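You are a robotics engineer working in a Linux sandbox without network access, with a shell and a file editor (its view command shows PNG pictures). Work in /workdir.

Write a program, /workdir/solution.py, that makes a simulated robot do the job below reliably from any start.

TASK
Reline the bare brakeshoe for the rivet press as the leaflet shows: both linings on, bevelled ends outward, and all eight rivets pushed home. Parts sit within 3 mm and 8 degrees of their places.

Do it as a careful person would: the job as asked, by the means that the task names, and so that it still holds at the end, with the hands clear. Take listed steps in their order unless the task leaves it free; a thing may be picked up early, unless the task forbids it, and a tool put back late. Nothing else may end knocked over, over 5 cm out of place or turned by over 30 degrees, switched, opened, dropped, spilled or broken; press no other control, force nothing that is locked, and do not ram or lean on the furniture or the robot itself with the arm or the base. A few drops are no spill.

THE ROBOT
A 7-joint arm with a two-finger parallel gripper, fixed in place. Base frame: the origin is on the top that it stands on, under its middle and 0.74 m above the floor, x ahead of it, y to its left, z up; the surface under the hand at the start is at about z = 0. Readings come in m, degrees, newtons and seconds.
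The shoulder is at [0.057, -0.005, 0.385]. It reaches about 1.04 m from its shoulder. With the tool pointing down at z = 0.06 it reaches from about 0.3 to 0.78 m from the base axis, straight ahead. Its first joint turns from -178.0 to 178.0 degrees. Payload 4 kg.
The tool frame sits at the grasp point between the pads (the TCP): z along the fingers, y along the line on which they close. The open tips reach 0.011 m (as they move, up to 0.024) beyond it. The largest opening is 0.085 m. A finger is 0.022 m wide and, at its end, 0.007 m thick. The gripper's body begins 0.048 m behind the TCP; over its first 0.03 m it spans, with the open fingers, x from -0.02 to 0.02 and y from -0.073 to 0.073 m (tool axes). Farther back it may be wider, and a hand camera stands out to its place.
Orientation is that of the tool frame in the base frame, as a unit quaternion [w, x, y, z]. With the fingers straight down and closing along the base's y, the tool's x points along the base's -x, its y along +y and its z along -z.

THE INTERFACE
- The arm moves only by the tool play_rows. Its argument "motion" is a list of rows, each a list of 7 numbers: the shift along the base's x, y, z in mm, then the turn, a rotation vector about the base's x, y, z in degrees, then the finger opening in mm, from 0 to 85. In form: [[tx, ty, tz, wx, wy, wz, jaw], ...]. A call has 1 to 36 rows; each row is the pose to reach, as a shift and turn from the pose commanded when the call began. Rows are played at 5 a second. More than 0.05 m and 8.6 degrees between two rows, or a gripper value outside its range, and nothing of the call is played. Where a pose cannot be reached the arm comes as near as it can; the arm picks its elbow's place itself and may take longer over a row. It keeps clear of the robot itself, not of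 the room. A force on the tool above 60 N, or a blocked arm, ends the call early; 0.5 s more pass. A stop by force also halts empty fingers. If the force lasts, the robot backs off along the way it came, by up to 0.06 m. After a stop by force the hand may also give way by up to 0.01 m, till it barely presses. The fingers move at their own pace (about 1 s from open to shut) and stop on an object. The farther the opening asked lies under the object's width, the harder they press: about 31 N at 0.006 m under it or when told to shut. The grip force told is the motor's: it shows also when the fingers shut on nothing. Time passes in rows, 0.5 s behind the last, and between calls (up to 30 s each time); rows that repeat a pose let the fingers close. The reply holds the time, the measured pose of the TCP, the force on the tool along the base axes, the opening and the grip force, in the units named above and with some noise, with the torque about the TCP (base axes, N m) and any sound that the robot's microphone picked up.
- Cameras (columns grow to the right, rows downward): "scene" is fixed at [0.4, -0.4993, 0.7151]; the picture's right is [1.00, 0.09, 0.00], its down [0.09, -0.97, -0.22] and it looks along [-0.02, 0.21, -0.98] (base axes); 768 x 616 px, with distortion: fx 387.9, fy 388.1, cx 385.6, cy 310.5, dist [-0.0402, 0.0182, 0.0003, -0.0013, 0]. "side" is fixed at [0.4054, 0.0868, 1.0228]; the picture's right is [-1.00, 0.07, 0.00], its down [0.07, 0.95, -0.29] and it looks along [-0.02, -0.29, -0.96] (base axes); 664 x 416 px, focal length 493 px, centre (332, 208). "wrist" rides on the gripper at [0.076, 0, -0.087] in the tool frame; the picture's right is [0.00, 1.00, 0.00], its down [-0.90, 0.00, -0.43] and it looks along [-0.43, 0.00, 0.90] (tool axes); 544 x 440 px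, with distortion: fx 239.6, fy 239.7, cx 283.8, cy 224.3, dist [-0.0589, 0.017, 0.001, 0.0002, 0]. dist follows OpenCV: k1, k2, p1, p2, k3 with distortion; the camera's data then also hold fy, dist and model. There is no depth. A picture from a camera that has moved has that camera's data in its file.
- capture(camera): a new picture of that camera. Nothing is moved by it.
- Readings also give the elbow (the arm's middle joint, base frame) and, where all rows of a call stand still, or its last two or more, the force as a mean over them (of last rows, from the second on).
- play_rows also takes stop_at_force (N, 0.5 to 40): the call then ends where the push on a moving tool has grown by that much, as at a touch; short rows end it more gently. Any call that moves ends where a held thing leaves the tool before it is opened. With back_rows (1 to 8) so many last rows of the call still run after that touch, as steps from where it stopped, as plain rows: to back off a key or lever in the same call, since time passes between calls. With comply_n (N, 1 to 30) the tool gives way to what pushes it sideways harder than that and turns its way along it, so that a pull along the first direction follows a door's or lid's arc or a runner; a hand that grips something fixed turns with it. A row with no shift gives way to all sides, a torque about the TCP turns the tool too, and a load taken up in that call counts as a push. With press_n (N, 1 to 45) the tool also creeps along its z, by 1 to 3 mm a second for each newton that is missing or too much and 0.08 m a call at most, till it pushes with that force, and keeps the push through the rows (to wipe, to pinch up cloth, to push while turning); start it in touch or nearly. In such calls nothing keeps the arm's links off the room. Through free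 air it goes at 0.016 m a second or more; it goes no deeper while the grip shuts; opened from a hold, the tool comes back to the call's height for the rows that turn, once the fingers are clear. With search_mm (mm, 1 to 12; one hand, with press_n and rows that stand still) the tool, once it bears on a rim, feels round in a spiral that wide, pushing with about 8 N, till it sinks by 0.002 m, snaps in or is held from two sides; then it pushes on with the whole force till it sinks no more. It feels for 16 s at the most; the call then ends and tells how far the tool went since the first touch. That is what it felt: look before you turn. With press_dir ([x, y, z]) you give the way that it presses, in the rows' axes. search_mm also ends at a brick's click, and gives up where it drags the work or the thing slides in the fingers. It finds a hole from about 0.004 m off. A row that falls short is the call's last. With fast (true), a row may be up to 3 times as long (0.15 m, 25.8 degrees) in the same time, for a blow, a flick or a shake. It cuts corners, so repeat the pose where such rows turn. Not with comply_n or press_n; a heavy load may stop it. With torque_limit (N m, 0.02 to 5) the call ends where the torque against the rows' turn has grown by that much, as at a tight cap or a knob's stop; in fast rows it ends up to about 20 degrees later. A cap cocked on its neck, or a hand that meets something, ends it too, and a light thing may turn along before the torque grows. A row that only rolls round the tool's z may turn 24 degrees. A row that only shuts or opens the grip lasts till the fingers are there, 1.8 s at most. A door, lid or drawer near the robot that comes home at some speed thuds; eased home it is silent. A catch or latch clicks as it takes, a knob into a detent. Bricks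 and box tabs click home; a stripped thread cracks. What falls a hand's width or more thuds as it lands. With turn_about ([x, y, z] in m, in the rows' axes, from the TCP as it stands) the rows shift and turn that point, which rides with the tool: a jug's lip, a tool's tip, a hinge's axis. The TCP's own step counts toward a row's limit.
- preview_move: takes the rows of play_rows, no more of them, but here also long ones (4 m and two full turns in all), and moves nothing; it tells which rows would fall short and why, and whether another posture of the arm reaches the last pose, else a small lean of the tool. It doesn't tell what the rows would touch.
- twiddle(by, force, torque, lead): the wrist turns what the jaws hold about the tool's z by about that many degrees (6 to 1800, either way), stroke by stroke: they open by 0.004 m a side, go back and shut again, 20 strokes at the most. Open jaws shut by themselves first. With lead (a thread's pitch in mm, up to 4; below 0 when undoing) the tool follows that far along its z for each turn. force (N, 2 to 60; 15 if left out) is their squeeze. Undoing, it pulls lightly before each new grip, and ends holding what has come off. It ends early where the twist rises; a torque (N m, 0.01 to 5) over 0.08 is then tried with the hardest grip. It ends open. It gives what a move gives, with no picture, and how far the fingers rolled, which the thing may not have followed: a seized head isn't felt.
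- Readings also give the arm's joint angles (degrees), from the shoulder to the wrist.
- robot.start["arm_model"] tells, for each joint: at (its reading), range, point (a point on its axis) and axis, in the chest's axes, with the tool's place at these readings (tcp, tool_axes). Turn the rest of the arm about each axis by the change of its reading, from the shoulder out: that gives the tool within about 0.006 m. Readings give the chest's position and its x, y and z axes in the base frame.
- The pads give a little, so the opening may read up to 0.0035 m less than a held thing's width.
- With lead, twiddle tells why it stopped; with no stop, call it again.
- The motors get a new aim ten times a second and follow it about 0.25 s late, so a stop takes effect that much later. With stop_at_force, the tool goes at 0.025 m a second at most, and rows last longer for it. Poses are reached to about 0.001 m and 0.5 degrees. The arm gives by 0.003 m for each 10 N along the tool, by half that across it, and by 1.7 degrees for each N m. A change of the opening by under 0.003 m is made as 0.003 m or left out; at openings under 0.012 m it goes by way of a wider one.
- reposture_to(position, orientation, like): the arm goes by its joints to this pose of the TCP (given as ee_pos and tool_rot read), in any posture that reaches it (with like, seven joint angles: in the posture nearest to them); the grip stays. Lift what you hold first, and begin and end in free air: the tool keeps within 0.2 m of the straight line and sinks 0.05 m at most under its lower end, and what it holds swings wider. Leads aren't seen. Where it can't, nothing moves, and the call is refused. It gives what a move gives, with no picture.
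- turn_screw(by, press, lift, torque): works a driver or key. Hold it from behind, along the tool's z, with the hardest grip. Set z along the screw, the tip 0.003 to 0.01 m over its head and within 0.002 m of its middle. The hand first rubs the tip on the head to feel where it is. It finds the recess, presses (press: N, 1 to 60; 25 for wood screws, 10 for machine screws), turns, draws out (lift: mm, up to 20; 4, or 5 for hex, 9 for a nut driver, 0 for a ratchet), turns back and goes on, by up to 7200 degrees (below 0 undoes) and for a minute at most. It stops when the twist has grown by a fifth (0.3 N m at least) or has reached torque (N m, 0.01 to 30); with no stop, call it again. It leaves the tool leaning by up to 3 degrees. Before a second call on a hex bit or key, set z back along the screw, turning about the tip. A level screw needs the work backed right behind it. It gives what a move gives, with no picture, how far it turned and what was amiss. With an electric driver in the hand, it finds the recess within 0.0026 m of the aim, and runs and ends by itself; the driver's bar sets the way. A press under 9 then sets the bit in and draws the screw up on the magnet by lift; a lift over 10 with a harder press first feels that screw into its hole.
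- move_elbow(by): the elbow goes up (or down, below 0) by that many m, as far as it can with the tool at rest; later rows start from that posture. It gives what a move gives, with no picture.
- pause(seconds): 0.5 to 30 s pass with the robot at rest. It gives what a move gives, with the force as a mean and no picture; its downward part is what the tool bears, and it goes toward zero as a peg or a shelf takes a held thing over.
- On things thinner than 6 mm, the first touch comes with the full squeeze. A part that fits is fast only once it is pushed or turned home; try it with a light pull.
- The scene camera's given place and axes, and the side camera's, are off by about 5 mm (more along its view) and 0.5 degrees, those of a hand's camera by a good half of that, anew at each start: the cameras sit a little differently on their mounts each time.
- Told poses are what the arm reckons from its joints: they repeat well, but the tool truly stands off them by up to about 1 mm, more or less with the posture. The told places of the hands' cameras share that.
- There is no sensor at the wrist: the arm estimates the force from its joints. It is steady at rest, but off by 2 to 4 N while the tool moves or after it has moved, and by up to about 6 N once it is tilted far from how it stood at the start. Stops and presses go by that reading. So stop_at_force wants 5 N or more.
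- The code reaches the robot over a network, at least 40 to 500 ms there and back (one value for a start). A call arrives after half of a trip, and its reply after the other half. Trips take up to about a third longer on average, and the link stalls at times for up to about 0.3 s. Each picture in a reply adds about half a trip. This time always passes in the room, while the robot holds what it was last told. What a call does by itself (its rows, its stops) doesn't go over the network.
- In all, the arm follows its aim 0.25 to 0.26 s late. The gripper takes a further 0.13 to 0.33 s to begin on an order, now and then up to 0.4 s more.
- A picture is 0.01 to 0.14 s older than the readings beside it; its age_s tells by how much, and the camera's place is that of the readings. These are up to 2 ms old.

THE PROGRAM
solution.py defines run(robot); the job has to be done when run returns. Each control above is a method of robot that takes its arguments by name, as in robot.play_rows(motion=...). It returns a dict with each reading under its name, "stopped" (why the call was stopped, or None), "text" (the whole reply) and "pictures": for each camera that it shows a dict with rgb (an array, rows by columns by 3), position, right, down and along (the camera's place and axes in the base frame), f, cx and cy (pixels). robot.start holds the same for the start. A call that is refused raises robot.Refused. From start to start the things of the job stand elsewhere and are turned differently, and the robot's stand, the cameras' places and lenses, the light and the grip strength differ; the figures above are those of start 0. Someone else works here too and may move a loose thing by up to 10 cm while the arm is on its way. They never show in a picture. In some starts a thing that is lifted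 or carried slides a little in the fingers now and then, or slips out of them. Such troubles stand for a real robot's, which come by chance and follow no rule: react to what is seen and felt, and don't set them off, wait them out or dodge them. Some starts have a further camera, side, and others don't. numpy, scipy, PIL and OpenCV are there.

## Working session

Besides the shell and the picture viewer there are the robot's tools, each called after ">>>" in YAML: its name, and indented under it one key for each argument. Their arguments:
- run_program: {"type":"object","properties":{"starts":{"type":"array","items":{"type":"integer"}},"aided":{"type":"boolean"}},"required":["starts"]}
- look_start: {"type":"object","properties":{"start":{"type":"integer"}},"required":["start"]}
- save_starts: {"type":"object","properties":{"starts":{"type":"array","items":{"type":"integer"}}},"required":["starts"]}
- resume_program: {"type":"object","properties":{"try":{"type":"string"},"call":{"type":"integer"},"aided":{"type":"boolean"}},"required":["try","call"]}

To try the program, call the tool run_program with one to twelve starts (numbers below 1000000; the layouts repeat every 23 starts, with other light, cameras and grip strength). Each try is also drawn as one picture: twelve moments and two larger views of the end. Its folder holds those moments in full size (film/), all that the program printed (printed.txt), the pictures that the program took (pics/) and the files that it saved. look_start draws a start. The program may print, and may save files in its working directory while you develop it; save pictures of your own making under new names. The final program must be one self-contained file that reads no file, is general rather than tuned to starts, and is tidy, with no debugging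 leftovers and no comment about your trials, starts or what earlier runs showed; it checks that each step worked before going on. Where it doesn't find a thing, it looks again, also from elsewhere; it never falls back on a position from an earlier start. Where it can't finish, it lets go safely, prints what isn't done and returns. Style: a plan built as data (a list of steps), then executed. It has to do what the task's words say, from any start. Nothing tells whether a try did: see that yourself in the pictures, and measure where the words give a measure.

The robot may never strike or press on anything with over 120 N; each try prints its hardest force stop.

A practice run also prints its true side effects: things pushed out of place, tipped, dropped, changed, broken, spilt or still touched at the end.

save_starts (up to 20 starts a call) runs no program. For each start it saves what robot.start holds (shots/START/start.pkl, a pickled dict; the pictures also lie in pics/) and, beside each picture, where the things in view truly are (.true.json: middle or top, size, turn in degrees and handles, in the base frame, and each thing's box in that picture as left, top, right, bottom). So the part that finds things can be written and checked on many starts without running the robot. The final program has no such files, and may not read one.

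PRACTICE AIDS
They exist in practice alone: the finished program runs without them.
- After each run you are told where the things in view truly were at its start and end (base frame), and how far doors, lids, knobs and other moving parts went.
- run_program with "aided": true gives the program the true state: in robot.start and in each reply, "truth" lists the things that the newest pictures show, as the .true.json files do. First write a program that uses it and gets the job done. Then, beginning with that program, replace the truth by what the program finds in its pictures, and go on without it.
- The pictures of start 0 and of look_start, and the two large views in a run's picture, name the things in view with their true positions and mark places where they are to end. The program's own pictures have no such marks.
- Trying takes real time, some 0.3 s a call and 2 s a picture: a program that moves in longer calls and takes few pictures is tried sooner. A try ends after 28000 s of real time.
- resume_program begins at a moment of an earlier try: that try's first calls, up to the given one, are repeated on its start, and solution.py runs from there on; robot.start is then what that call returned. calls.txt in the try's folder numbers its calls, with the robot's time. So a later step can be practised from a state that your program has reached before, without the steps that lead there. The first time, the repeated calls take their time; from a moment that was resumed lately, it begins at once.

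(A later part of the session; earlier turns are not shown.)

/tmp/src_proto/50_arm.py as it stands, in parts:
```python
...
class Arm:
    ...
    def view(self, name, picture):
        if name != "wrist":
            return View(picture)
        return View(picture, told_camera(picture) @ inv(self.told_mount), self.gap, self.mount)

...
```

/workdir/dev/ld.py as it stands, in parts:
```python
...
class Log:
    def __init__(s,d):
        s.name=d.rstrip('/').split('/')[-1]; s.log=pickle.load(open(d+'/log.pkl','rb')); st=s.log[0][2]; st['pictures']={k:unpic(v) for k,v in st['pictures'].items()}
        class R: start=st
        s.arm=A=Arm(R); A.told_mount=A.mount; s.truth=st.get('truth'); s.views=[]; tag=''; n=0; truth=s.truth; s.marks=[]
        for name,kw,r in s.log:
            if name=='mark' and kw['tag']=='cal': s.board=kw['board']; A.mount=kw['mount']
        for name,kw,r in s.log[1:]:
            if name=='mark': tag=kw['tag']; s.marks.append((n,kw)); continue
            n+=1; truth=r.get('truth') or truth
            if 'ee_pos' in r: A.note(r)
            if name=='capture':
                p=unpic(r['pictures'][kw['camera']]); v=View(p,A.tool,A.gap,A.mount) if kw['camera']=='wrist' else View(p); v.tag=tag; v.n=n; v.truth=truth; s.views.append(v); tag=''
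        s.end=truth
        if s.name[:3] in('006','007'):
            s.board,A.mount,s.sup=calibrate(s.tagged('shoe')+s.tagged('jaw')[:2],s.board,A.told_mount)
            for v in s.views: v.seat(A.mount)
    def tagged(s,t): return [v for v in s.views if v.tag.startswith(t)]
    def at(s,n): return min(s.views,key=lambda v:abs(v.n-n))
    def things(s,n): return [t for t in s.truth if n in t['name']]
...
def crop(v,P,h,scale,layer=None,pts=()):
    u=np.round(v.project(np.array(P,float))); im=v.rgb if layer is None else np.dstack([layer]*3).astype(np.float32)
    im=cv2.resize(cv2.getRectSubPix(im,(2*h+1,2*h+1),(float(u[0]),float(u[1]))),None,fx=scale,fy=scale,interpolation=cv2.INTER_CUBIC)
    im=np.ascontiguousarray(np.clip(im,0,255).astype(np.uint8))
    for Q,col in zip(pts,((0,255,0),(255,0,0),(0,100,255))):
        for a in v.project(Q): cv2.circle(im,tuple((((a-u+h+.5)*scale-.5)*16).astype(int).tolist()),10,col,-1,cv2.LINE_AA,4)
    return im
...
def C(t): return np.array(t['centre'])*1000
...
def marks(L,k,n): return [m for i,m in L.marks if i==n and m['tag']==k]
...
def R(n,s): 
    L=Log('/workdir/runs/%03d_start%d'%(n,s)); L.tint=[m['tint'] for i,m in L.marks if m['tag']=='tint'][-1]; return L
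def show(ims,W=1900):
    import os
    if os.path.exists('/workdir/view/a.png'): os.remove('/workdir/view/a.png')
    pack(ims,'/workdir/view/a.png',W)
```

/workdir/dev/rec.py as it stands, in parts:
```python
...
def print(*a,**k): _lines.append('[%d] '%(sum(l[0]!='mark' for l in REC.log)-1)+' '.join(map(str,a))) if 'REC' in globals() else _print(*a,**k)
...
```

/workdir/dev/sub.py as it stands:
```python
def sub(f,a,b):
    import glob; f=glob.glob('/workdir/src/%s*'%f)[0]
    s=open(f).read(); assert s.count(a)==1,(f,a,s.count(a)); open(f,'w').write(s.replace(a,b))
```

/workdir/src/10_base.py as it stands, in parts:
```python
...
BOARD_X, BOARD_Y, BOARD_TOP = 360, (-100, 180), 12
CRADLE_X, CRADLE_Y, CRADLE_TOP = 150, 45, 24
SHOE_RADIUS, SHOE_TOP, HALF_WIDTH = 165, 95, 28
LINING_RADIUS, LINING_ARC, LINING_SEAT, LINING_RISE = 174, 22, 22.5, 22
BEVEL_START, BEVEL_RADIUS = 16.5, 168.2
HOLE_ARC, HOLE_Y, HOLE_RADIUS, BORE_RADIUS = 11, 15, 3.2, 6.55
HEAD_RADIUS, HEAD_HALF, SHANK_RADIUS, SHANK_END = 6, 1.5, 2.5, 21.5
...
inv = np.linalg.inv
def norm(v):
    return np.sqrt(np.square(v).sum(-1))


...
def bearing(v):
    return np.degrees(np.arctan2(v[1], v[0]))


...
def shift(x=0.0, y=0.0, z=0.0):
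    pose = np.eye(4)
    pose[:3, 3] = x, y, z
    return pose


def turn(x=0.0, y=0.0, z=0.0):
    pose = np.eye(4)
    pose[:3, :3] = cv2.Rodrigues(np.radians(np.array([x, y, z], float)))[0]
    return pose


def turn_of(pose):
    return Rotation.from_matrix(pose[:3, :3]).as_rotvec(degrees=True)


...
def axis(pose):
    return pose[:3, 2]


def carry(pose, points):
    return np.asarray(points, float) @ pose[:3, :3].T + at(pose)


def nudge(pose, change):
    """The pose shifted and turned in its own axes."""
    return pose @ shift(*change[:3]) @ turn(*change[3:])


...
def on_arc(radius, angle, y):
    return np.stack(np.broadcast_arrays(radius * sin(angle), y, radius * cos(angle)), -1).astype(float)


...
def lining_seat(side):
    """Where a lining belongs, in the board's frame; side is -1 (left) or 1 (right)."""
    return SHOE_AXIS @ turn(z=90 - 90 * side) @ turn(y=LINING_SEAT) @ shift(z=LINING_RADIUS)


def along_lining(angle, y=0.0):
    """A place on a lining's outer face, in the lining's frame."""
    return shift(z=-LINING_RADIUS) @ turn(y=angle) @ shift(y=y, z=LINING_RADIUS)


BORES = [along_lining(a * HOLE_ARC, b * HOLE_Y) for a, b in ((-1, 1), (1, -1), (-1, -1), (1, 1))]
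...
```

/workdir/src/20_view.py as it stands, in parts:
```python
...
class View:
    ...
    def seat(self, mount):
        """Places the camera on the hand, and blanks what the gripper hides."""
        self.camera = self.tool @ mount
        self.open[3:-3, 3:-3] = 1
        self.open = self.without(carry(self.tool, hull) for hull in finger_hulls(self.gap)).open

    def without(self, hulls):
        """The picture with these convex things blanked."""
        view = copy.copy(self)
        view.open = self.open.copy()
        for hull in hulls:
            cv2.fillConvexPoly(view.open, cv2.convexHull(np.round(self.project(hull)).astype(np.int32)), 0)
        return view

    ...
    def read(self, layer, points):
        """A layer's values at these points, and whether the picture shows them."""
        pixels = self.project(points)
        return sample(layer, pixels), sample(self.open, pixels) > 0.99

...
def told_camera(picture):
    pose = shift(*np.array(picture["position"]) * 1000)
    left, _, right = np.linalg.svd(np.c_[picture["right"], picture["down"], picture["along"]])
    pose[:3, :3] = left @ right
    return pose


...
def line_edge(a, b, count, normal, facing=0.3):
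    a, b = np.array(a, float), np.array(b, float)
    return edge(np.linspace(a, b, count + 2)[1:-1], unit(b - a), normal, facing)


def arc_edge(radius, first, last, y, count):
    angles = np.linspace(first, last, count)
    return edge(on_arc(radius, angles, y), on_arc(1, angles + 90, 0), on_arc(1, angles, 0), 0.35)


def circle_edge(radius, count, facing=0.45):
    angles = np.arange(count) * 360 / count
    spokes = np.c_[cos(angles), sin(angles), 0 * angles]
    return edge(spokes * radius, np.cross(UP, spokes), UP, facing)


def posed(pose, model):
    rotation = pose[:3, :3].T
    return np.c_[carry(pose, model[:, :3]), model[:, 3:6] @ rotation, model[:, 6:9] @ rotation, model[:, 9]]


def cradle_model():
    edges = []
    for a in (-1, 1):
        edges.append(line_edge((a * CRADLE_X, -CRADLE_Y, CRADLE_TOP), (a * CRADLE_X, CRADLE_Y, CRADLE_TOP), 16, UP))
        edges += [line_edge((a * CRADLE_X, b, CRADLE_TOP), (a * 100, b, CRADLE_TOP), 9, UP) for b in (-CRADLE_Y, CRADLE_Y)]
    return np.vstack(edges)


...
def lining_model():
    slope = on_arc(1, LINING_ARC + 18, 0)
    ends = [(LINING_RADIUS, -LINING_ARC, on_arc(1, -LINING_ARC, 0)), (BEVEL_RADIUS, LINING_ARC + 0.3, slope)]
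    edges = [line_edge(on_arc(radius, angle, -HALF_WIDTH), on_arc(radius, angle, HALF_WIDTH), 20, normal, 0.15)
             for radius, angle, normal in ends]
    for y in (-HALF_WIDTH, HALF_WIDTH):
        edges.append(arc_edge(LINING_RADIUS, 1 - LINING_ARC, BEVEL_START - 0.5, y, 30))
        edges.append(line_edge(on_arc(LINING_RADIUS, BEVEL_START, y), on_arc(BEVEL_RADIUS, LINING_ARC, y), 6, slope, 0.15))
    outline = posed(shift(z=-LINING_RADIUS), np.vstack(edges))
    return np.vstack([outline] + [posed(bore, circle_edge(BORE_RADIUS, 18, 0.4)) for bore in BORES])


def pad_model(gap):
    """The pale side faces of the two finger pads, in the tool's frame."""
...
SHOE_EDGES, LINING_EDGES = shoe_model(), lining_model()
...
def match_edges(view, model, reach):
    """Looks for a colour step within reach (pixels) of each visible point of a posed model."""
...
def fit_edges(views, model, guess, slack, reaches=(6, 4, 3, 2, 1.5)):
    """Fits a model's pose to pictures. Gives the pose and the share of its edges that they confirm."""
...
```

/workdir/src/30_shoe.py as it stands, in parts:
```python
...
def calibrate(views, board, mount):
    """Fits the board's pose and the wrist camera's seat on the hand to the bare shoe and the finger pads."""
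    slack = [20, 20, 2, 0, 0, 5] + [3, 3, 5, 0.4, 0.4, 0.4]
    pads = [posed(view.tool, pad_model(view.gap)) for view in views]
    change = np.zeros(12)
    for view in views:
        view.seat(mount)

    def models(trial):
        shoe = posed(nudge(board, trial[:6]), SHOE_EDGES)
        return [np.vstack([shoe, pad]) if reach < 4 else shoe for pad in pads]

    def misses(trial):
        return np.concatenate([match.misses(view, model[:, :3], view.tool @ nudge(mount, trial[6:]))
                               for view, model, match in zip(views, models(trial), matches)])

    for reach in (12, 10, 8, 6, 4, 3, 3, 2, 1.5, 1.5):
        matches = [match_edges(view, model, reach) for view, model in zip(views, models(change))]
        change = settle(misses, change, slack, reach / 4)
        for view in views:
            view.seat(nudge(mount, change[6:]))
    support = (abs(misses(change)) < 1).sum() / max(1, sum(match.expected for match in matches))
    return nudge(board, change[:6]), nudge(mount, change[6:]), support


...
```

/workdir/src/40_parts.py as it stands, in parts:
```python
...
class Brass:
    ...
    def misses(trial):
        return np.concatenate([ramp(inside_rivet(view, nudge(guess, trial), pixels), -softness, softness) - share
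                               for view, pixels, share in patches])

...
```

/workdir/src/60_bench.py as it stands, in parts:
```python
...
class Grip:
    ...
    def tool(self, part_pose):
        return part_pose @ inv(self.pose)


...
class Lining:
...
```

View /workdir/view/a.png

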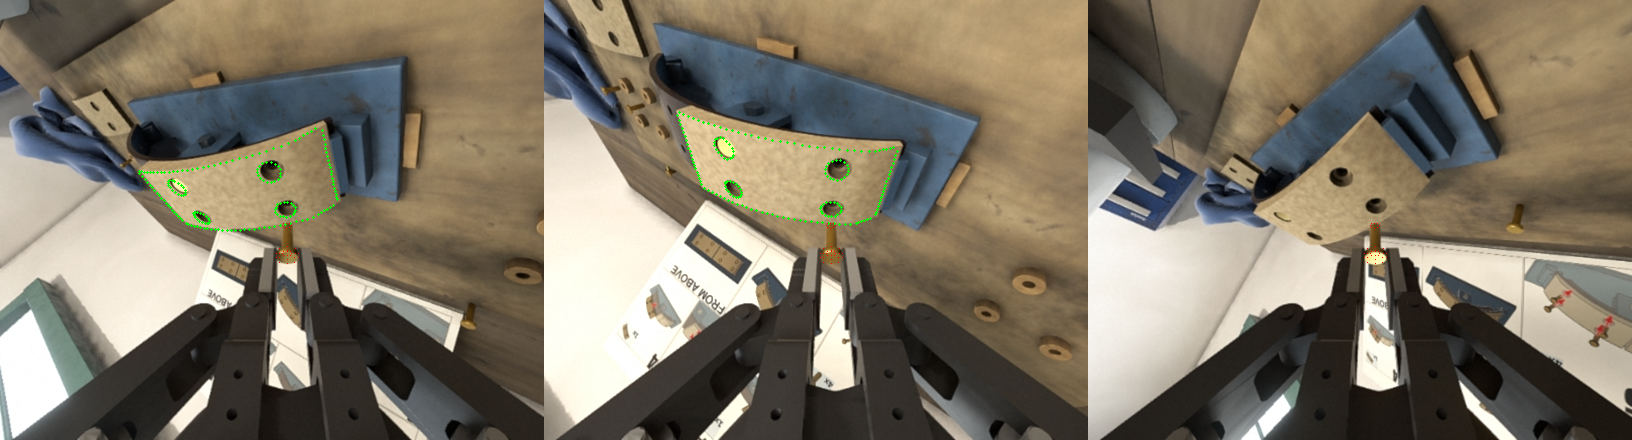

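```bash
cd /workdir && export OMP_NUM_THREADS=1; cat dev/t8.py; cat > /tmp/a.py <<'E'
exec(open('/workdir/dev/ld.py').read())
np.set_printoptions(precision=1)
for s in (3,2,12):
    L=R(12,s); sh=L.things('brakeshoe')[0]; print('start',s,'board',at(L.board),bearing(L.board[:3,0]).round(2),C(sh),sh['yaw'])
    cs=[c for c in L.log if c[0]!='mark']
    for n,m in L.marks:
        if m['tag']=='lin' and m['who']=='confirm_lining':
            v=L.at(n); p=m['pose']; side=1 if at(inv(L.board)@p)[0]>0 else -1
            b,sup=fit_edges([v.without([carry(L.board@lining_seat(k),Lining.hull) for k in {-1,side}])],SHOE_EDGES,L.board,(3,3,3,0.02,0.02,0.02),(5,4,3,2,1.5))
            told=told_camera(cs[n][2]['pictures']['wrist']); res=inv(v.tool@L.arm.told_mount)@told
            print(n,'held' if v.gap<20 else '    ','lin',at(inv(L.board)@p)-at(lining_seat(side)),'%.2f'%m['rest'][0],'shoe',at(inv(L.board)@b),'%.2f'%sup,'res',at(res),turn_of(res))
E
python /tmp/a.py
```

```text
exec(open('dev/ld.py').read())
def P(r):
    w,x,y,z=r['tool_rot']; T=shift(*np.array(r['ee_pos'])*1000); T[:3,:3]=Rotation.from_quat([x,y,z,w]).as_matrix(); return T
for s in (3,0,2,8):
    L=R(11,s); cs=[c for c in L.log if c[0]!='mark']; A=[];b=[];c=[];J=[]
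    for v in L.views:
        if v.tool is None: continue
        nm,kw,r=cs[v.n-1]
        if 'ee_pos' in r: A.append(np.c_[np.eye(3),P(r)[:3,:3]]); b.append(at(v.tool)-at(P(r))); c.append(turn_of(v.tool@inv(P(r)))); J.append(v.n)
    A=np.vstack(A)
    for y in (b,c):
        y=np.concatenate(y); x=np.linalg.lstsq(A,y)[0]; print(s,x,'res',(y-A@x).reshape(-1,3).std(0),abs(y-A@x).max().round(2))
        if s==3 and y[0]==b[0][0]: print(np.c_[J,(y-A@x).reshape(-1,3)][:26].round(1).tolist())
start 3 board [265.3 280.2   1.7] -89.95 [265. 280.  54.] -90.0
78 held lin [-0.5 -1.3  1. ] 0.92 shoe [ 0.3 -0.9 -0.2] 0.86 res [-0.   0.4  0.2] [0. 0. 0.]
88      lin [-1.2 -1.6  1.6] 0.89 shoe [-0.1 -0.  -0.1] 0.88 res [-0.1  0.   0.4] [-0.1  0.   0. ]
98 held lin [-3.8 -2.8  0.9] 0.83 shoe [-0.7 -0.3 -1.4] 0.46 res [ 0.  -0.1  0.2] [ 0. -0.  0.]
170 held lin [-2.3 -3.   1.4] 0.87 shoe [-0.  -0.8 -0.5] 0.48 res [ 0.3 -0.   0.6] [-0.1  0.  -0. ]
270 held lin [-1.5  0.2  1.3] 0.88 shoe [-0.2  0.4 -0.2] 0.30 res [ 1.3 -0.7 -0. ] [-0.1  0.1  0.1]
280      lin [-2.4 -0.4  1.3] 0.85 shoe [-0.2 -0.8 -1.2] 0.43 res [ 1.1 -0.5  0.1] [0.  0.1 0.1]
290 held lin [-0.1  0.   1.2] 0.96 shoe [0.7 0.3 0.1] 0.89 res [ 1.1 -0.4 -0.3] [-0.1  0.1  0.1]
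300      lin [-0.9 -0.3  1. ] 0.92 shoe [-0.  -0.2 -0.3] 0.81 res [ 1.9 -0.3  0. ] [-0.1  0.1  0.2]
310 held lin [-1.8  0.8  1.3] 0.84 shoe [ 0.  -0.  -2.1] 0.40 res [ 1.2 -0.3 -0.1] [-0.1  0.2  0.2]
320      lin [-2.2  0.2  1.5] 0.87 shoe [-0.4 -0.2 -1. ] 0.35 res [ 1.4 -0.5  0.2] [-0.1  0.2  0.1]
354 held lin [2.3 0.8 1.8] 0.92 shoe [ 0.6  0.4 -1.2] 0.26 res [ 0.7 -0.2 -0.6] [-0.1  0.   0.1]
364      lin [1.3 0.7 2.6] 0.90 shoe [ 0.1 -0.3 -2.1] 0.28 res [ 1.4 -0.7 -0.5] [-0.1  0.1  0.1]
374 held lin [1.5 1.5 2. ] 0.93 shoe [ 0.5 -0.2 -2.5] 0.29 res [ 1.6  0.6 -0. ] [-0.1  0.   0.1]
384      lin [1.6 1.  1.8] 0.93 shoe [ 0.5 -0.5 -2.8] 0.25 res [ 1.8  0.4 -0.3] [-0.2  0.   0.1]
394 held lin [ 0.  -0.1  1.4] 0.95 shoe [ 0.   0.1 -0. ] 0.07 res [0.9 0.7 0.3] [-0.3 -0.   0.1]
399 held lin [-1.  -1.4  2.6] 0.88 shoe [-0.1  0.1 -0.1] 0.10 res [0.8 1.2 0.3] [-0.1 -0.   0. ]
404 held lin [-1.2 -1.6  3. ] 0.85 shoe [-0.3  0.1 -0.3] 0.10 res [0.7 1.1 0.4] [-0.2 -0.   0. ]
414      lin [-0.3 -1.2  2.5] 0.89 shoe [-0.1  0.1 -0.1] 0.27 res [0.7 1.  0.1] [-0.2 -0.1  0. ]
start 2 board [264.5 280.   -0.9] -90.12 [265. 280.  54.] -90.0
78 held lin [-0.6  0.5  1.4] 0.92 shoe [1.2 0.4 0.8] 0.62 res [-0.3 -0.2  0.2] [-0.   0.   0.1]
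88      lin [-0.7  0.   1.7] 0.87 shoe [ 0.5  1.1 -0.5] 0.65 res [-0.2  0.   0.4] [-0.  -0.   0.1]
98 held lin [-1.7 -0.4  1.6] 0.85 shoe [ 1.   1.7 -1.6] 0.42 res [0.1 0.1 0.2] [-0. -0.  0.]
108      lin [-1.7 -0.1  1.7] 0.86 shoe [0.2 1.  1.5] 0.39 res [-0.1 -0.2  0.3] [-0.  -0.  -0.1]
118 held lin [-0.9 -0.   1.9] 0.89 shoe [0.5 0.9 0.1] 0.68 res [-0.3 -0.2  0.3] [-0. -0.  0.]
128      lin [-1.2 -0.7  1.7] 0.79 shoe [0.6 0.7 0.3] 0.62 res [-0.2 -0.1  0.1] [-0.1 -0.   0. ]
138 held lin [-2.3 -2.   1.7] 0.76 shoe [ 0.3 -0.   2. ] 0.37 res [-0.   0.   0.3] [-0.   0.1  0. ]
148      lin [-2.3 -1.2  1.9] 0.81 shoe [-0.1  0.5  2. ] 0.38 res [-0.2 -0.3  0.6] [ 0. -0. -0.]
start 12 board [266.  280.6  -3.1] -90.35 [265. 280.  54.] -90.0
78 held lin [-0.4  0.1  1.4] 0.96 shoe [0.  0.2 0.1] 0.76 res [-0.2 -0.  -0.2] [-0.  0.  0.]
83 held lin [-0.8  1.4  1.3] 0.96 shoe [-0.1  0.1  0.2] 0.80 res [ 0.3  0.  -0.2] [-0.  -0.1  0. ]
88 held lin [-0.7  0.7  1.3] 0.96 shoe [0.  0.1 0.1] 0.80 res [-0.   0.1 -0.1] [-0.   0.1 -0.1]
93 held lin [-0.8  0.8  1.3] 0.96 shoe [-0.1  0.3  0.3] 0.81 res [ 0.  -0.4 -0.1] [-0.1 -0.   0. ]
98 held lin [-0.7  0.8  1.1] 0.97 shoe [ 0.3  0.2 -0.1] 0.77 res [ 0.1  0.5 -0.3] [ 0.  0. -0.]
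103 held lin [-0.7  1.5  1.3] 0.96 shoe [-0.3  0.3  0. ] 0.79 res [-0.4 -0.  -0.3] [-0.1  0.  -0.1]
113      lin [-0.8 -0.8  1.2] 0.85 shoe [ 0.1 -0.3 -0.4] 0.80 res [-0.2  0.1 -0.4] [-0.  0. -0.]
123 held lin [-1.  -0.9  1.6] 0.87 shoe [ 1.8  0.2 -0.3] 0.41 res [ 0.3  0.2 -0.5] [-0. -0. -0.]
134      lin [-1.1 -1.2  1.2] 0.82 shoe [ 1.6 -0.1 -1. ] 0.38 res [-0.2  0.1 -0.5] [-0. -0.  0.]
144 held lin [-1.   0.3  1.5] 0.89 shoe [ 0.7  0.9 -0.5] 0.77 res [-0.3 -0.4 -0.6] [-0.1  0.1 -0.1]
154      lin [-0.9 -0.2  1.1] 0.89 shoe [ 0.9 -0.1 -1.1] 0.74 res [-0.2 -0.1 -0.6] [-0.1  0.  -0. ]
219 held lin [-0.6 -0.8  2. ] 0.88 shoe [ 1.6 -2.2 -0.3] 0.31 res [-1.2 -0.7 -0.6] [-0.  -0.1  0.1]
224 held lin [-0.6 -0.7  1.6] 0.85 shoe [ 1.6 -1.7 -0. ] 0.30 res [-1.4  0.1 -0.6] [-0.   0.1 -0.1]
236      lin [-0.5 -0.2  1.9] 0.82 shoe [ 1.6 -1.3 -0.3] 0.44 res [-1.4  0.  -0.6] [0. 0. 0.]
309 held lin [0.1 1.  1.8] 0.96 shoe [ 0.3  1.8 -0. ] 0.06 res [-0.3 -0.6 -0.6] [-0. -0. -0.]
319      lin [-0.4  0.3  2. ] 0.92 shoe [ 0.4  0.4 -0.1] 0.42 res [-0.6 -0.3 -0.5] [ 0.1  0.  -0. ]
329 held lin [0.5 0.2 1.7] 0.92 shoe [ 0.9 -0.5 -1.3] 0.25 res [-0.8 -0.6 -0.4] [ 0. -0. -0.]
339      lin [0.3 0.9 1.6] 0.91 shoe [ 0.8 -0.6 -1.8] 0.27 res [-0.7 -0.7 -0.8] [ 0. -0.  0.]
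349 held lin [0.6 0.7 1.7] 0.94 shoe [ 1.5 -0.5 -0.3] 0.35 res [-1.4 -0.6 -0.6] [ 0.   0.1 -0. ]
359      lin [0.2 0.9 1.9] 0.91 shoe [ 0.8 -0.2 -0.1] 0.45 res [-1.  -0.5 -0.4] [ 0.   0.  -0.1]
369 held lin [0.6 1.1 1.4] 0.89 shoe [ 0.4 -0.2  0.2] 0.12 res [-0.4 -1.3 -0.6] [ 0. -0. -0.]
379      lin [0.7 1.1 2. ] 0.92 shoe [ 1.2 -0.6 -0.8] 0.30 res [-1.1 -0.8 -0.2] [-0.1  0.  -0.1]
```

```bash
cd /workdir && export OMP_NUM_THREADS=1; cat > /tmp/a.py <<'E'
exec(open('/workdir/dev/ld.py').read())
ims=[]
for s,ns in ((3,(98,290)),(2,(138,)),(12,(78,))):
    L=R(12,s)
    for n in ns:
        v=L.at(n); m=marks(L,'lin',n)[-1]
        model=posed(m['pose'],LINING_EDGES); mt=match_edges(v,model,1.5)
        ims.append(crop(v,at(m['pose']),110,4,pts=[model[mt.rows,:3]]))
show(ims,1800)
E
python /tmp/a.py
```

```text
(no output)
```

View /workdir/view/a.png

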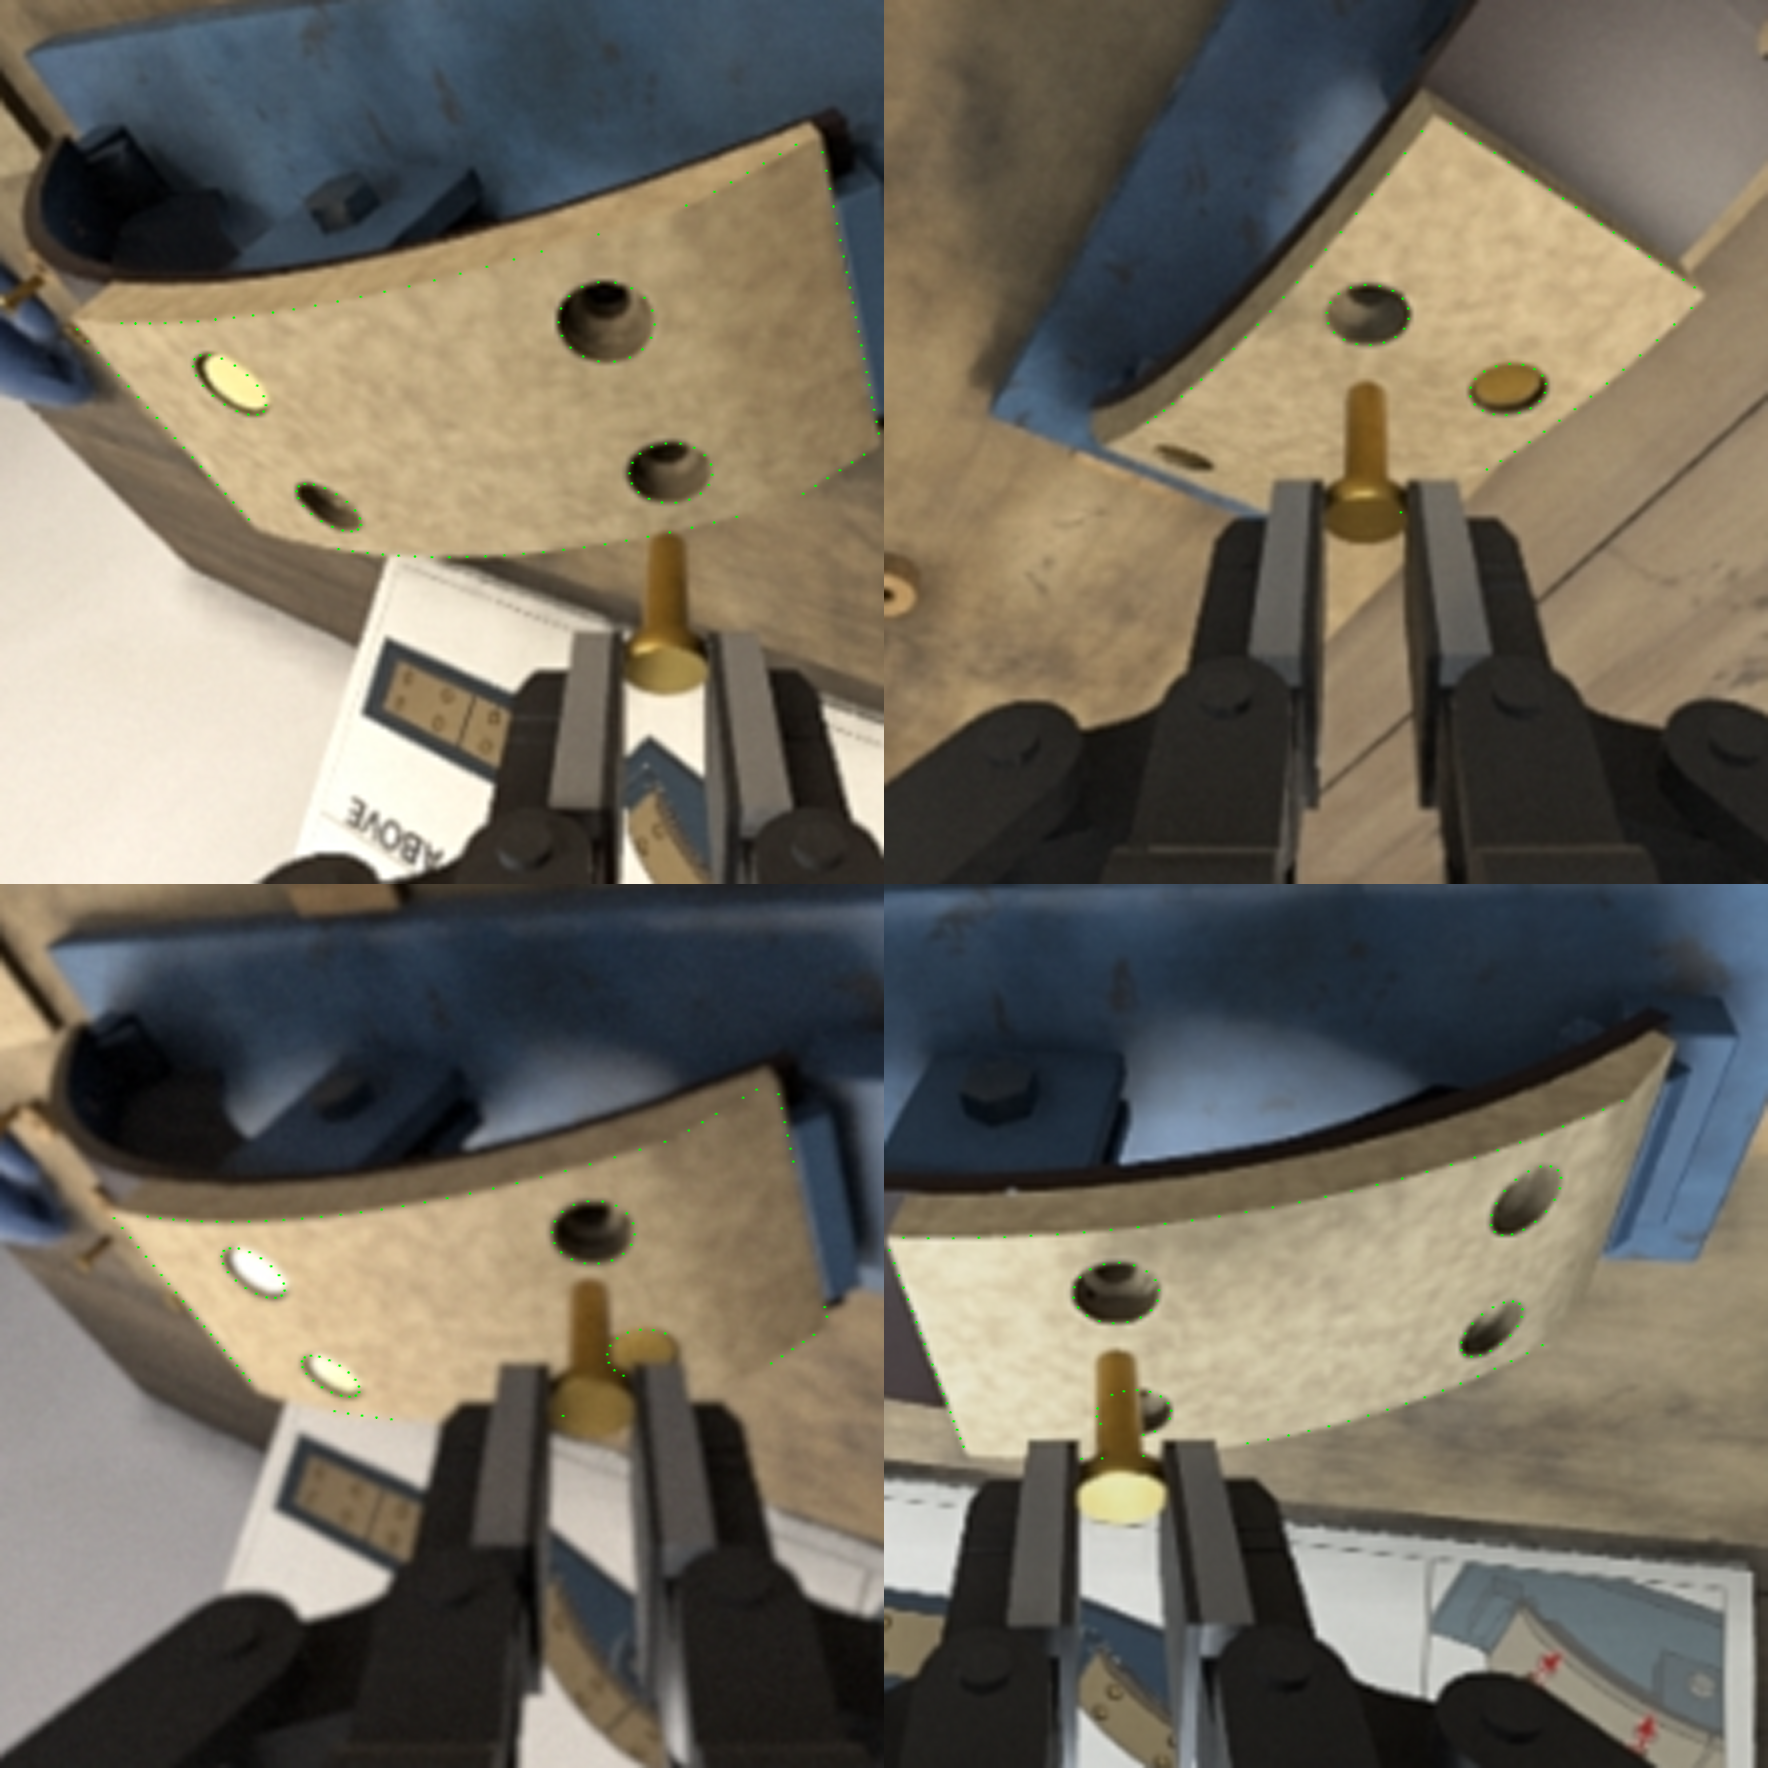

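```bash
cd /workdir && export OMP_NUM_THREADS=1; cat > dev/ba.py <<'E'
exec(open('/workdir/dev/ld.py').read())
from scipy.sparse import lil_matrix
np.set_printoptions(precision=2)
G=globals()
names=['LINING_RADIUS','LINING_ARC','HOLE_ARC','HOLE_Y','BORE_RADIUS','HALF_WIDTH','BEVEL_RADIUS','BEVEL_START','END','SHW','CRADLE_X','CRADLE_Y','CRADLE_TOP','SHOE_RADIUS','HOLE_RADIUS','SEAT','SARC','SY']
base=dict(LINING_RADIUS=174,LINING_ARC=22,HOLE_ARC=11,HOLE_Y=15,BORE_RADIUS=6.55,HALF_WIDTH=28,BEVEL_RADIUS=168.2,BEVEL_START=16.5,END=22.3,SHW=28,CRADLE_X=150,CRADLE_Y=45,CRADLE_TOP=24,SHOE_RADIUS=165,HOLE_RADIUS=3.2,SEAT=22.5,SARC=11,SY=15)
def models(g):
    p={k:base[k]+d for k,d in zip(names,g)}; G.update(p)
    G['BORES']=[along_lining(a*HOLE_ARC,b*HOLE_Y) for a,b in ((-1,1),(1,-1),(-1,-1),(1,1))]
    slope=on_arc(1,40,0)
    E=[line_edge(on_arc(r,a,-HALF_WIDTH),on_arc(r,a,HALF_WIDTH),20,n,0.15) for r,a,n in [(LINING_RADIUS,-LINING_ARC,on_arc(1,-22,0)),(BEVEL_RADIUS,END,slope)]]
    for y in (-HALF_WIDTH,HALF_WIDTH): E+=[arc_edge(LINING_RADIUS,-21,16,y,30),line_edge(on_arc(LINING_RADIUS,BEVEL_START,y),on_arc(BEVEL_RADIUS,22,y),6,slope,0.15)]
    lin=np.vstack([posed(shift(z=-LINING_RADIUS),np.vstack(E))]+[posed(b,circle_edge(BORE_RADIUS,18,0.4)) for b in BORES])
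    ax=shift(z=95-SHOE_RADIUS); E=[posed(ax,arc_edge(SHOE_RADIUS,-42,42,y,50)) for y in (-SHW,SHW)]
    for s,a,b in itertools.product((-1,1),repeat=3): E.append(posed(ax@turn(y=s*(SEAT+a*SARC))@shift(0,b*SY,SHOE_RADIUS),circle_edge(HOLE_RADIUS,14)))
    return lin,np.vstack(E+[cradle_model()])
obs=[]; prior=[3]*len(names); blocks={}
def new(p):
    prior.extend(p); return np.arange(len(prior)-len(p),len(prior))
runs=[]
for rs in eval(sys.argv[1]):
    L=R(*rs); cs=[c for c in L.log if c[0]!='mark']; im=new([3,3,5,.4,.4,.4]); ib=new([9,9,float(sys.argv[2]),.01,.01,3]); il={}; ncal=[n for n,m in L.marks if m['tag']=='cal'][0]
    L.b0=L.board.copy(); L.board[2,3]=0; m0=L.arm.told_mount; runs.append((L,im,ib,il))
    for v in [v for v in L.views if v.tool is not None and 4<v.n<=ncal]: obs.append([v,m0,im,new([.5,.5,.5,.08,.08,.08]),'s',L.board,ib,L.b0])
    step=''
    for n,m in L.marks:
        if m['tag']=='step': step=m['text']
        if m['tag']=='lin' and m['who']=='confirm_lining' and ('3' in step or '4' in step or 'push rivet 2' in step) and m['rest'][0]>.75:
            side=step.split()[-1]
            if side not in il: il[side]=(new([9]*6),m['pose'])
            obs.append([L.at(n),m0,im,new([.5,.5,.5,.08,.08,.08]),'l',il[side][1],il[side][0],m['pose']])
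prior=np.array(prior,float); x=np.zeros(len(prior)); ig=np.arange(len(names))
def pts(o,x,M):
    v,m0,im,iv,k,p0,ip,_=o; tool=nudge(v.tool,x[iv])
    return np.vstack([posed(nudge(p0,x[ip]),M[k=='s']),posed(tool,pad_model(v.gap))][:1+(k=='s')]),tool@nudge(m0,x[im])
for it in range(7):
    M=models(x[ig]); Ms=[models(x[ig]+.01*np.eye(len(ig))[j]) for j in ig]; H=np.diag(prior**-2); b=x/prior**2; tot=[]
    for j,o in enumerate(obs):
        v=o[0]
        if it==0: blocks[j]=match_edges(v,np.vstack([posed(o[7],M[o[4]=='s']),posed(v.tool,pad_model(v.gap))][:1+(o[4]=='s')]),1.5)
        P,cam=pts(o,x,M)
        if it>=3: v.camera=cam; blocks[j]=match_edges(v,P,1.5)
        mt=blocks[j]; e=mt.misses(v,P[:,:3],cam); idx=np.r_[ig,o[2],o[3],o[6]]; J=[]
        for i in idx:
            y=x.copy(); y[i]+=.01; P,cam=pts(o,y,Ms[i] if i<len(ig) else M); J.append((mt.misses(v,P[:,:3],cam)-e)/.01)
        J=np.array(J); w=1/(1+(e/(.4 if it>1 else 20))**2); H[np.ix_(idx,idx)]+=(J*w)@J.T; b[idx]+=(J*w)@e; tot+=list(e)
    x-=np.linalg.solve(H,b)
sd=np.sqrt(np.diag(inv(H))); print('median',np.median(np.abs(tot)))
print(' '.join('%s=%.2f(%.2f)'%(k,base[k]+d,s) for k,d,s in zip(names,x,sd)))
for L,im,ib,il in runs:
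    B=nudge(L.board,x[ib]); print(L.name,'mount',x[im],'was',at(inv(L.arm.told_mount)@L.arm.mount),'z %.1f was %.1f'%(at(B)[2],at(L.b0)[2]),[ (round(norm(at(inv(B@shift(z=-70))@nudge(p,x[i]))[::2]),2), round(bearing(at(inv(B@shift(z=-70))@nudge(p,x[i]))[::-2]),2)) for i,p in il.values()])
print('arm err rms',np.array([x[o[3]] for o in obs]).std(0))
E
time python dev/ba.py "[(11,0),(12,2),(12,3),(12,8),(12,12)]" 2 | sed 's/np.float64//g'
```

```text
median 0.1414665579795646
LINING_RADIUS=175.78(0.96) LINING_ARC=21.80(0.12) HOLE_ARC=10.92(0.06) HOLE_Y=15.01(0.04) BORE_RADIUS=6.73(0.02) HALF_WIDTH=28.11(0.07) BEVEL_RADIUS=170.36(0.87) BEVEL_START=16.51(0.19) END=22.29(0.11) SHW=27.94(0.06) CRADLE_X=149.59(0.33) CRADLE_Y=44.57(0.11) CRADLE_TOP=23.91(0.31) SHOE_RADIUS=164.26(0.70) HOLE_RADIUS=3.29(0.03) SEAT=22.52(0.10) SARC=11.05(0.06) SY=14.98(0.04)
011_start0 mount [ 1.11  0.8  -4.46 -0.22 -0.28 -0.22] was [ 1.18  1.12 -4.27] z -0.3 was -1.1 [((174.7), (-22.64)), ((175.06), (22.44))]
012_start2 mount [ 0.16 -0.88  0.37 -0.34 -0.27 -0.19] was [-0.04 -0.78  0.69] z -0.1 was -0.9 [((174.68), (-22.82))]
012_start3 mount [-1.44  1.03 -0.21  0.06  0.13  0.1 ] was [-1.12  1.75 -2.75] z -0.4 was 1.7 [((174.56), (-22.7)), ((175.08), (22.48))]
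012_start8 mount [-4.57  1.76  1.91 -0.1  -0.25 -0.08] was [-4.56  1.7   1.51] z 0.0 was -0.3 [((174.56), (-22.78)), ((174.96), (22.58))]
012_start12 mount [-3.96 -1.34  3.34  0.03 -0.17  0.3 ] was [-3.54 -2.15  4.68] z -0.9 was -3.1 [((174.22), (-22.78)), ((174.61), (22.7))]
arm err rms [0.23 0.14 0.16 0.01 0.01 0.02]
real	0m9.446s
user	0m8.313s
sys	0m1.111s
```

```bash
cd /workdir && export OMP_NUM_THREADS=1; cat > /tmp/a.py <<'E'
import glob,json,collections
c=collections.Counter()
for f in glob.glob('/workdir/shots/*/pics/*scene*.true.json')+glob.glob('/workdir/shots/*/*scene*.true.json'):
    j=json.load(open(f)); j=j if isinstance(j,list) else j.get('things',j)
    for t in j:
        if 'brakeshoe' in t['name']: c[(t.get('centre') or t.get('middle'))[2]]+=1
print(c)
E
python /tmp/a.py; cp -r src /tmp/src_012; cat > /tmp/e.py <<'E'
exec(open('/workdir/dev/sub.py').read())
sub(10,'CRADLE_X, CRADLE_Y, CRADLE_TOP = 150, 45, 24','CRADLE_X, CRADLE_Y, CRADLE_TOP = 149.7, 44.6, 24')
sub(10,'= 174, 22, 22.5, 22','= 175, 21.9, 22.5, 23')
sub(10,'BEVEL_START, BEVEL_RADIUS = 16.5, 168.2','BEVEL_START, BEVEL_END, BEVEL_RADIUS = 16.5, 22.35, 169.6')
sub(10,'11, 15, 3.2, 6.55','11, 15, 3.3, 6.7')
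sub(20,'(BEVEL_RADIUS, LINING_ARC + 0.3, slope)','(BEVEL_RADIUS, BEVEL_END, slope)')
sub(30,'''    """Fits the board's pose and the wrist camera's seat on the hand to the bare shoe and the finger pads."""
    slack = [20, 20, 2, 0, 0, 5] + [3, 3, 5, 0.4, 0.4, 0.4]
    pads = [posed(view.tool, pad_model(view.gap)) for view in views]
    change = np.zeros(12)
''','''    """Fits the board's pose, the wrist camera's seat and the arm's small errors to the bare shoe and the finger pads."""
    slack = [20, 20, ZS, 0, 0, 5] + [3, 3, 5, 0.3, 0.3, 0.3] + [AS] * 3 * len(views)
    board = shift(*at(board)[:2]) @ turn(z=bearing(board[:3, 0]))
    pads = [posed(view.tool, pad_model(view.gap)) for view in views]
    change = np.zeros(len(slack))
''')
sub(30,'''        shoe = posed(nudge(board, trial[:6]), SHOE_EDGES)
        return [np.vstack([shoe, pad]) if reach < 4 else shoe for pad in pads]
''','''        shoes = [posed(shift(*error) @ nudge(board, trial[:6]), SHOE_EDGES) for error in trial[12:].reshape(-1, 3)]
        return [np.vstack([shoe, pad]) if reach < 4 else shoe for shoe, pad in zip(shoes, pads)]
''')
sub(30,'nudge(mount, trial[6:]))','nudge(mount, trial[6:12]))')
sub(30,'view.seat(nudge(mount, change[6:]))','view.seat(nudge(mount, change[6:12]))')
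sub(30,'nudge(mount, change[6:]), support','nudge(mount, change[6:12]), support')
E
python /tmp/e.py; cat > dev/t12.py <<'E'
exec(open('/workdir/dev/ld.py').read())
ZS,AS=2,0.3
for d in sorted(glob.glob('/workdir/runs/00[67]_*')+glob.glob('/workdir/runs/012_*')+glob.glob('/workdir/runs/011_start0')):
    L=Log(d); ncal=[n for n,m in L.marks if m['tag']=='cal'][0]
    V=L.tagged('shoe') or [v for v in L.views if v.tool is not None and 4<v.n<=ncal]; out=[]
    for ZS,AS in ((9,0),(9,.3),(1,.3)):
        b,m,s=calibrate(V,L.board,L.arm.told_mount); out.append('z %5.1f m %s %.2f'%(at(b)[2],at(inv(L.arm.told_mount)@m).round(1),s))
    print(L.name,len(V),' | '.join(out))
E
python dev/t12.py
```

```text
Counter({0.054: 22})
006_start16 5 z  -0.5 m [ 0.6 -1.  -1.2] 0.92 | z  -0.3 m [ 0.4 -0.6 -1.3] 0.92 | z  -0.2 m [ 0.4 -0.6 -1.5] 0.92
006_start3 5 z  -1.0 m [-1.4  0.8 -0.1] 0.92 | z  -0.8 m [-1.3  0.6 -0.4] 0.92 | z  -0.4 m [-1.3  0.8 -0.7] 0.92
007_start0 5 z  -0.6 m [ 1.3  0.9 -4.7] 0.92 | z  -0.7 m [ 1.3  1.  -4.7] 0.92 | z  -0.4 m [ 1.3  1.1 -5. ] 0.92
007_start1 5 z   0.3 m [-1.8 -0.5  4.5] 0.91 | z   0.5 m [-1.6 -0.7  4.2] 0.91 | z   0.3 m [-1.6 -0.8  4.4] 0.91
007_start10 5 z  -1.3 m [-1.3  1.7 -2.2] 0.92 | z  -1.3 m [-1.3  1.4 -2.2] 0.91 | z  -0.7 m [-1.3  1.6 -2.7] 0.91
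007_start12 5 z  -1.3 m [-4.5 -1.   3.5] 0.92 | z  -1.0 m [-4.4 -1.2  3.1] 0.93 | z  -0.5 m [-4.4 -1.   2.7] 0.93
007_start19 5 z  -0.8 m [ 0.1  1.6 -4.3] 0.92 | z  -0.7 m [-0.4  2.  -4.2] 0.91 | z  -0.4 m [-0.4  2.1 -4.5] 0.91
007_start21 5 z  -0.8 m [ 0.7  2.3 -7.4] 0.91 | z  -0.7 m [ 0.6  2.6 -7.4] 0.92 | z  -0.4 m [ 0.6  2.7 -7.7] 0.92
007_start4 5 z  -0.4 m [-3.8  1.9 -1.3] 0.92 | z  -0.3 m [-3.6  1.6 -1.4] 0.92 | z  -0.2 m [-3.6  1.6 -1.5] 0.92
007_start7 5 z  -0.0 m [ 1.3 -1.2  4.6] 0.92 | z  -0.0 m [ 1.3 -0.9  4.5] 0.93 | z  -0.0 m [ 1.3 -0.9  4.5] 0.93
011_start0 3 z  -0.8 m [ 0.1 -0.1 -5.7] 0.60 | z   0.3 m [-0.1  1.3 -6. ] 0.58 | z  -0.1 m [-0.1  0.8 -5.9] 0.58
012_start12 5 z  -9.2 m [-2.7 -8.8  8. ] 0.53 | z  -8.0 m [-2.6 -7.   7.2] 0.53 | z  -0.6 m [-2.8  0.3  2.8] 0.55
012_start2 9 z  -1.5 m [-0.6 -1.3  1.5] 0.45 | z  -0.5 m [-0.9 -1.4  0.4] 0.50 | z  -0.4 m [-0.9 -1.2  0.3] 0.49
012_start3 3 z  -1.3 m [-1.2  0.5 -0. ] 0.73 | z  -1.4 m [-1.2  0.4  0. ] 0.73 | z  -1.2 m [-1.2  0.7 -0.1] 0.74
012_start8 6 z  -9.7 m [ 1.8 -2.8 12.4] 0.42 | z  -7.4 m [-0.8 -1.4  8.3] 0.57 | z  -1.1 m [-1.5  1.1  2.7] 0.58
```

```bash
cd /workdir && export OMP_NUM_THREADS=1; sed -i "s#glob.glob('/workdir/runs/00\[67\]_\*')+##; s#L.tagged('shoe') or ##; s#011_start0#011_*#" dev/t12.py; cat >> dev/t12.py <<'E'
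    cs=[c for c in L.log if c[0]!='mark']
    if L.name in('012_start12','012_start3'):
      for v in V:
        res=inv(v.tool@L.arm.told_mount)@told_camera(cs[v.n][2]['pictures']['wrist']); c=inv(L.board)@v.camera
        print('   ',v.n,at(c).round(),axis(c),at(res),turn_of(res),cs[v.n][2]['pictures']['wrist'].get('age_s'))
E
python dev/t12.py; python - <<'E'
exec(open('/workdir/dev/ld.py').read().replace("if s.name[:3] in('006','007'):","if 0:"))
L=Log('/workdir/runs/007_start12')
for v in L.tagged('shoe'): c=inv(L.board)@v.camera; print(v.n,at(c).round(),axis(c))
E
```

```text
011_start0 5 z  -0.7 m [ 1.4  0.6 -4.7] 0.92 | z  -0.7 m [ 1.4  0.7 -4.6] 0.93 | z  -0.4 m [ 1.4  0.9 -4.9] 0.93
011_start2 5 z  -0.1 m [-0.1 -1.3  0. ] 0.91 | z   0.2 m [-0.4 -1.1 -0.3] 0.92 | z   0.1 m [-0.4 -1.1 -0.2] 0.92
011_start3 5 z  -0.7 m [-1.1  0.6 -0.5] 0.92 | z  -0.7 m [-1.2  0.8 -0.5] 0.92 | z  -0.4 m [-1.2  0.9 -0.8] 0.92
011_start8 5 z  -0.5 m [-5.2  1.9  2. ] 0.91 | z  -0.3 m [-5.1  1.6  1.7] 0.92 | z  -0.1 m [-5.1  1.6  1.6] 0.92
012_start12 5 z  -3.6 m [-3.9 -2.5  5.5] 0.91 | z  -2.4 m [-4.2 -1.8  4.3] 0.92 | z  -0.9 m [-4.2 -1.2  2.8] 0.92
    7 [ -6.  10. 360.] [ 0.22  0.21 -0.95] [-0.01 -0.44 -0.67] [-0.1   0.12  0.03] 0.083
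    10 [-111.   -2.  269.] [ 0.5   0.03 -0.87] [-0.33 -0.29 -0.44] [0.05 0.01 0.  ] 0.076
    13 [ -9.  69. 260.] [ 0.01 -0.5  -0.86] [-1.56 -0.03 -0.23] [ 0.   -0.03 -0.03] 0.074
    16 [ 60.  45. 274.] [-0.32 -0.27 -0.91] [-1.14  0.24 -0.13] [-0.06 -0.03 -0.06] 0.068
    19 [ -8. -14. 281.] [ 0.01 -0.26 -0.97] [-1.4  -0.15 -0.21] [ 0.06 -0.03 -0.04] 0.092
012_start2 5 z  -0.8 m [-0.5 -1.2  0.7] 0.90 | z   0.1 m [-0.8 -0.7 -0.1] 0.92 | z   0.0 m [-0.8 -0.7 -0.1] 0.92
012_start3 5 z   1.4 m [-1.4  1.6 -2.3] 0.92 | z   1.2 m [-1.5  1.5 -2.1] 0.92 | z   0.4 m [-1.5  1.2 -1.4] 0.92
    7 [ -0.  20. 360.] [ 0.22  0.21 -0.95] [0.11 0.49 0.25] [-0.14 -0.07  0.09] 0.045
    10 [-109.   -3.  266.] [ 0.5   0.04 -0.87] [0.66 1.25 0.43] [-0.13  0.04  0.04] 0.022
    13 [ -3.  64. 258.] [ 0.   -0.5  -0.87] [1.82 0.01 0.13] [-0.19  0.11  0.11] 0.027
    16 [ 65.  38. 271.] [-0.33 -0.27 -0.91] [ 1.08 -0.43 -0.36] [0.04 0.12 0.18] 0.032
    19 [ -2. -19. 278.] [ 0.   -0.25 -0.97] [ 1.7   0.49 -0.03] [-0.25  0.1   0.13] 0.019
012_start8 5 z  -0.6 m [-4.8  1.3  2. ] 0.92 | z  -0.2 m [-5.   1.7  1.6] 0.92 | z  -0.1 m [-5.   1.7  1.5] 0.92
3 [ -5.  10. 356.] [ 0.17  0.24 -0.95]
6 [-111.   -1.  268.] [ 0.5  -0.   -0.87]
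9 [ -6.  66. 258.] [-0.   -0.5  -0.87]
12 [ 62.  41. 272.] [-0.33 -0.26 -0.91]
15 [ -6. -15. 278.] [-0.   -0.08 -1.  ]
```

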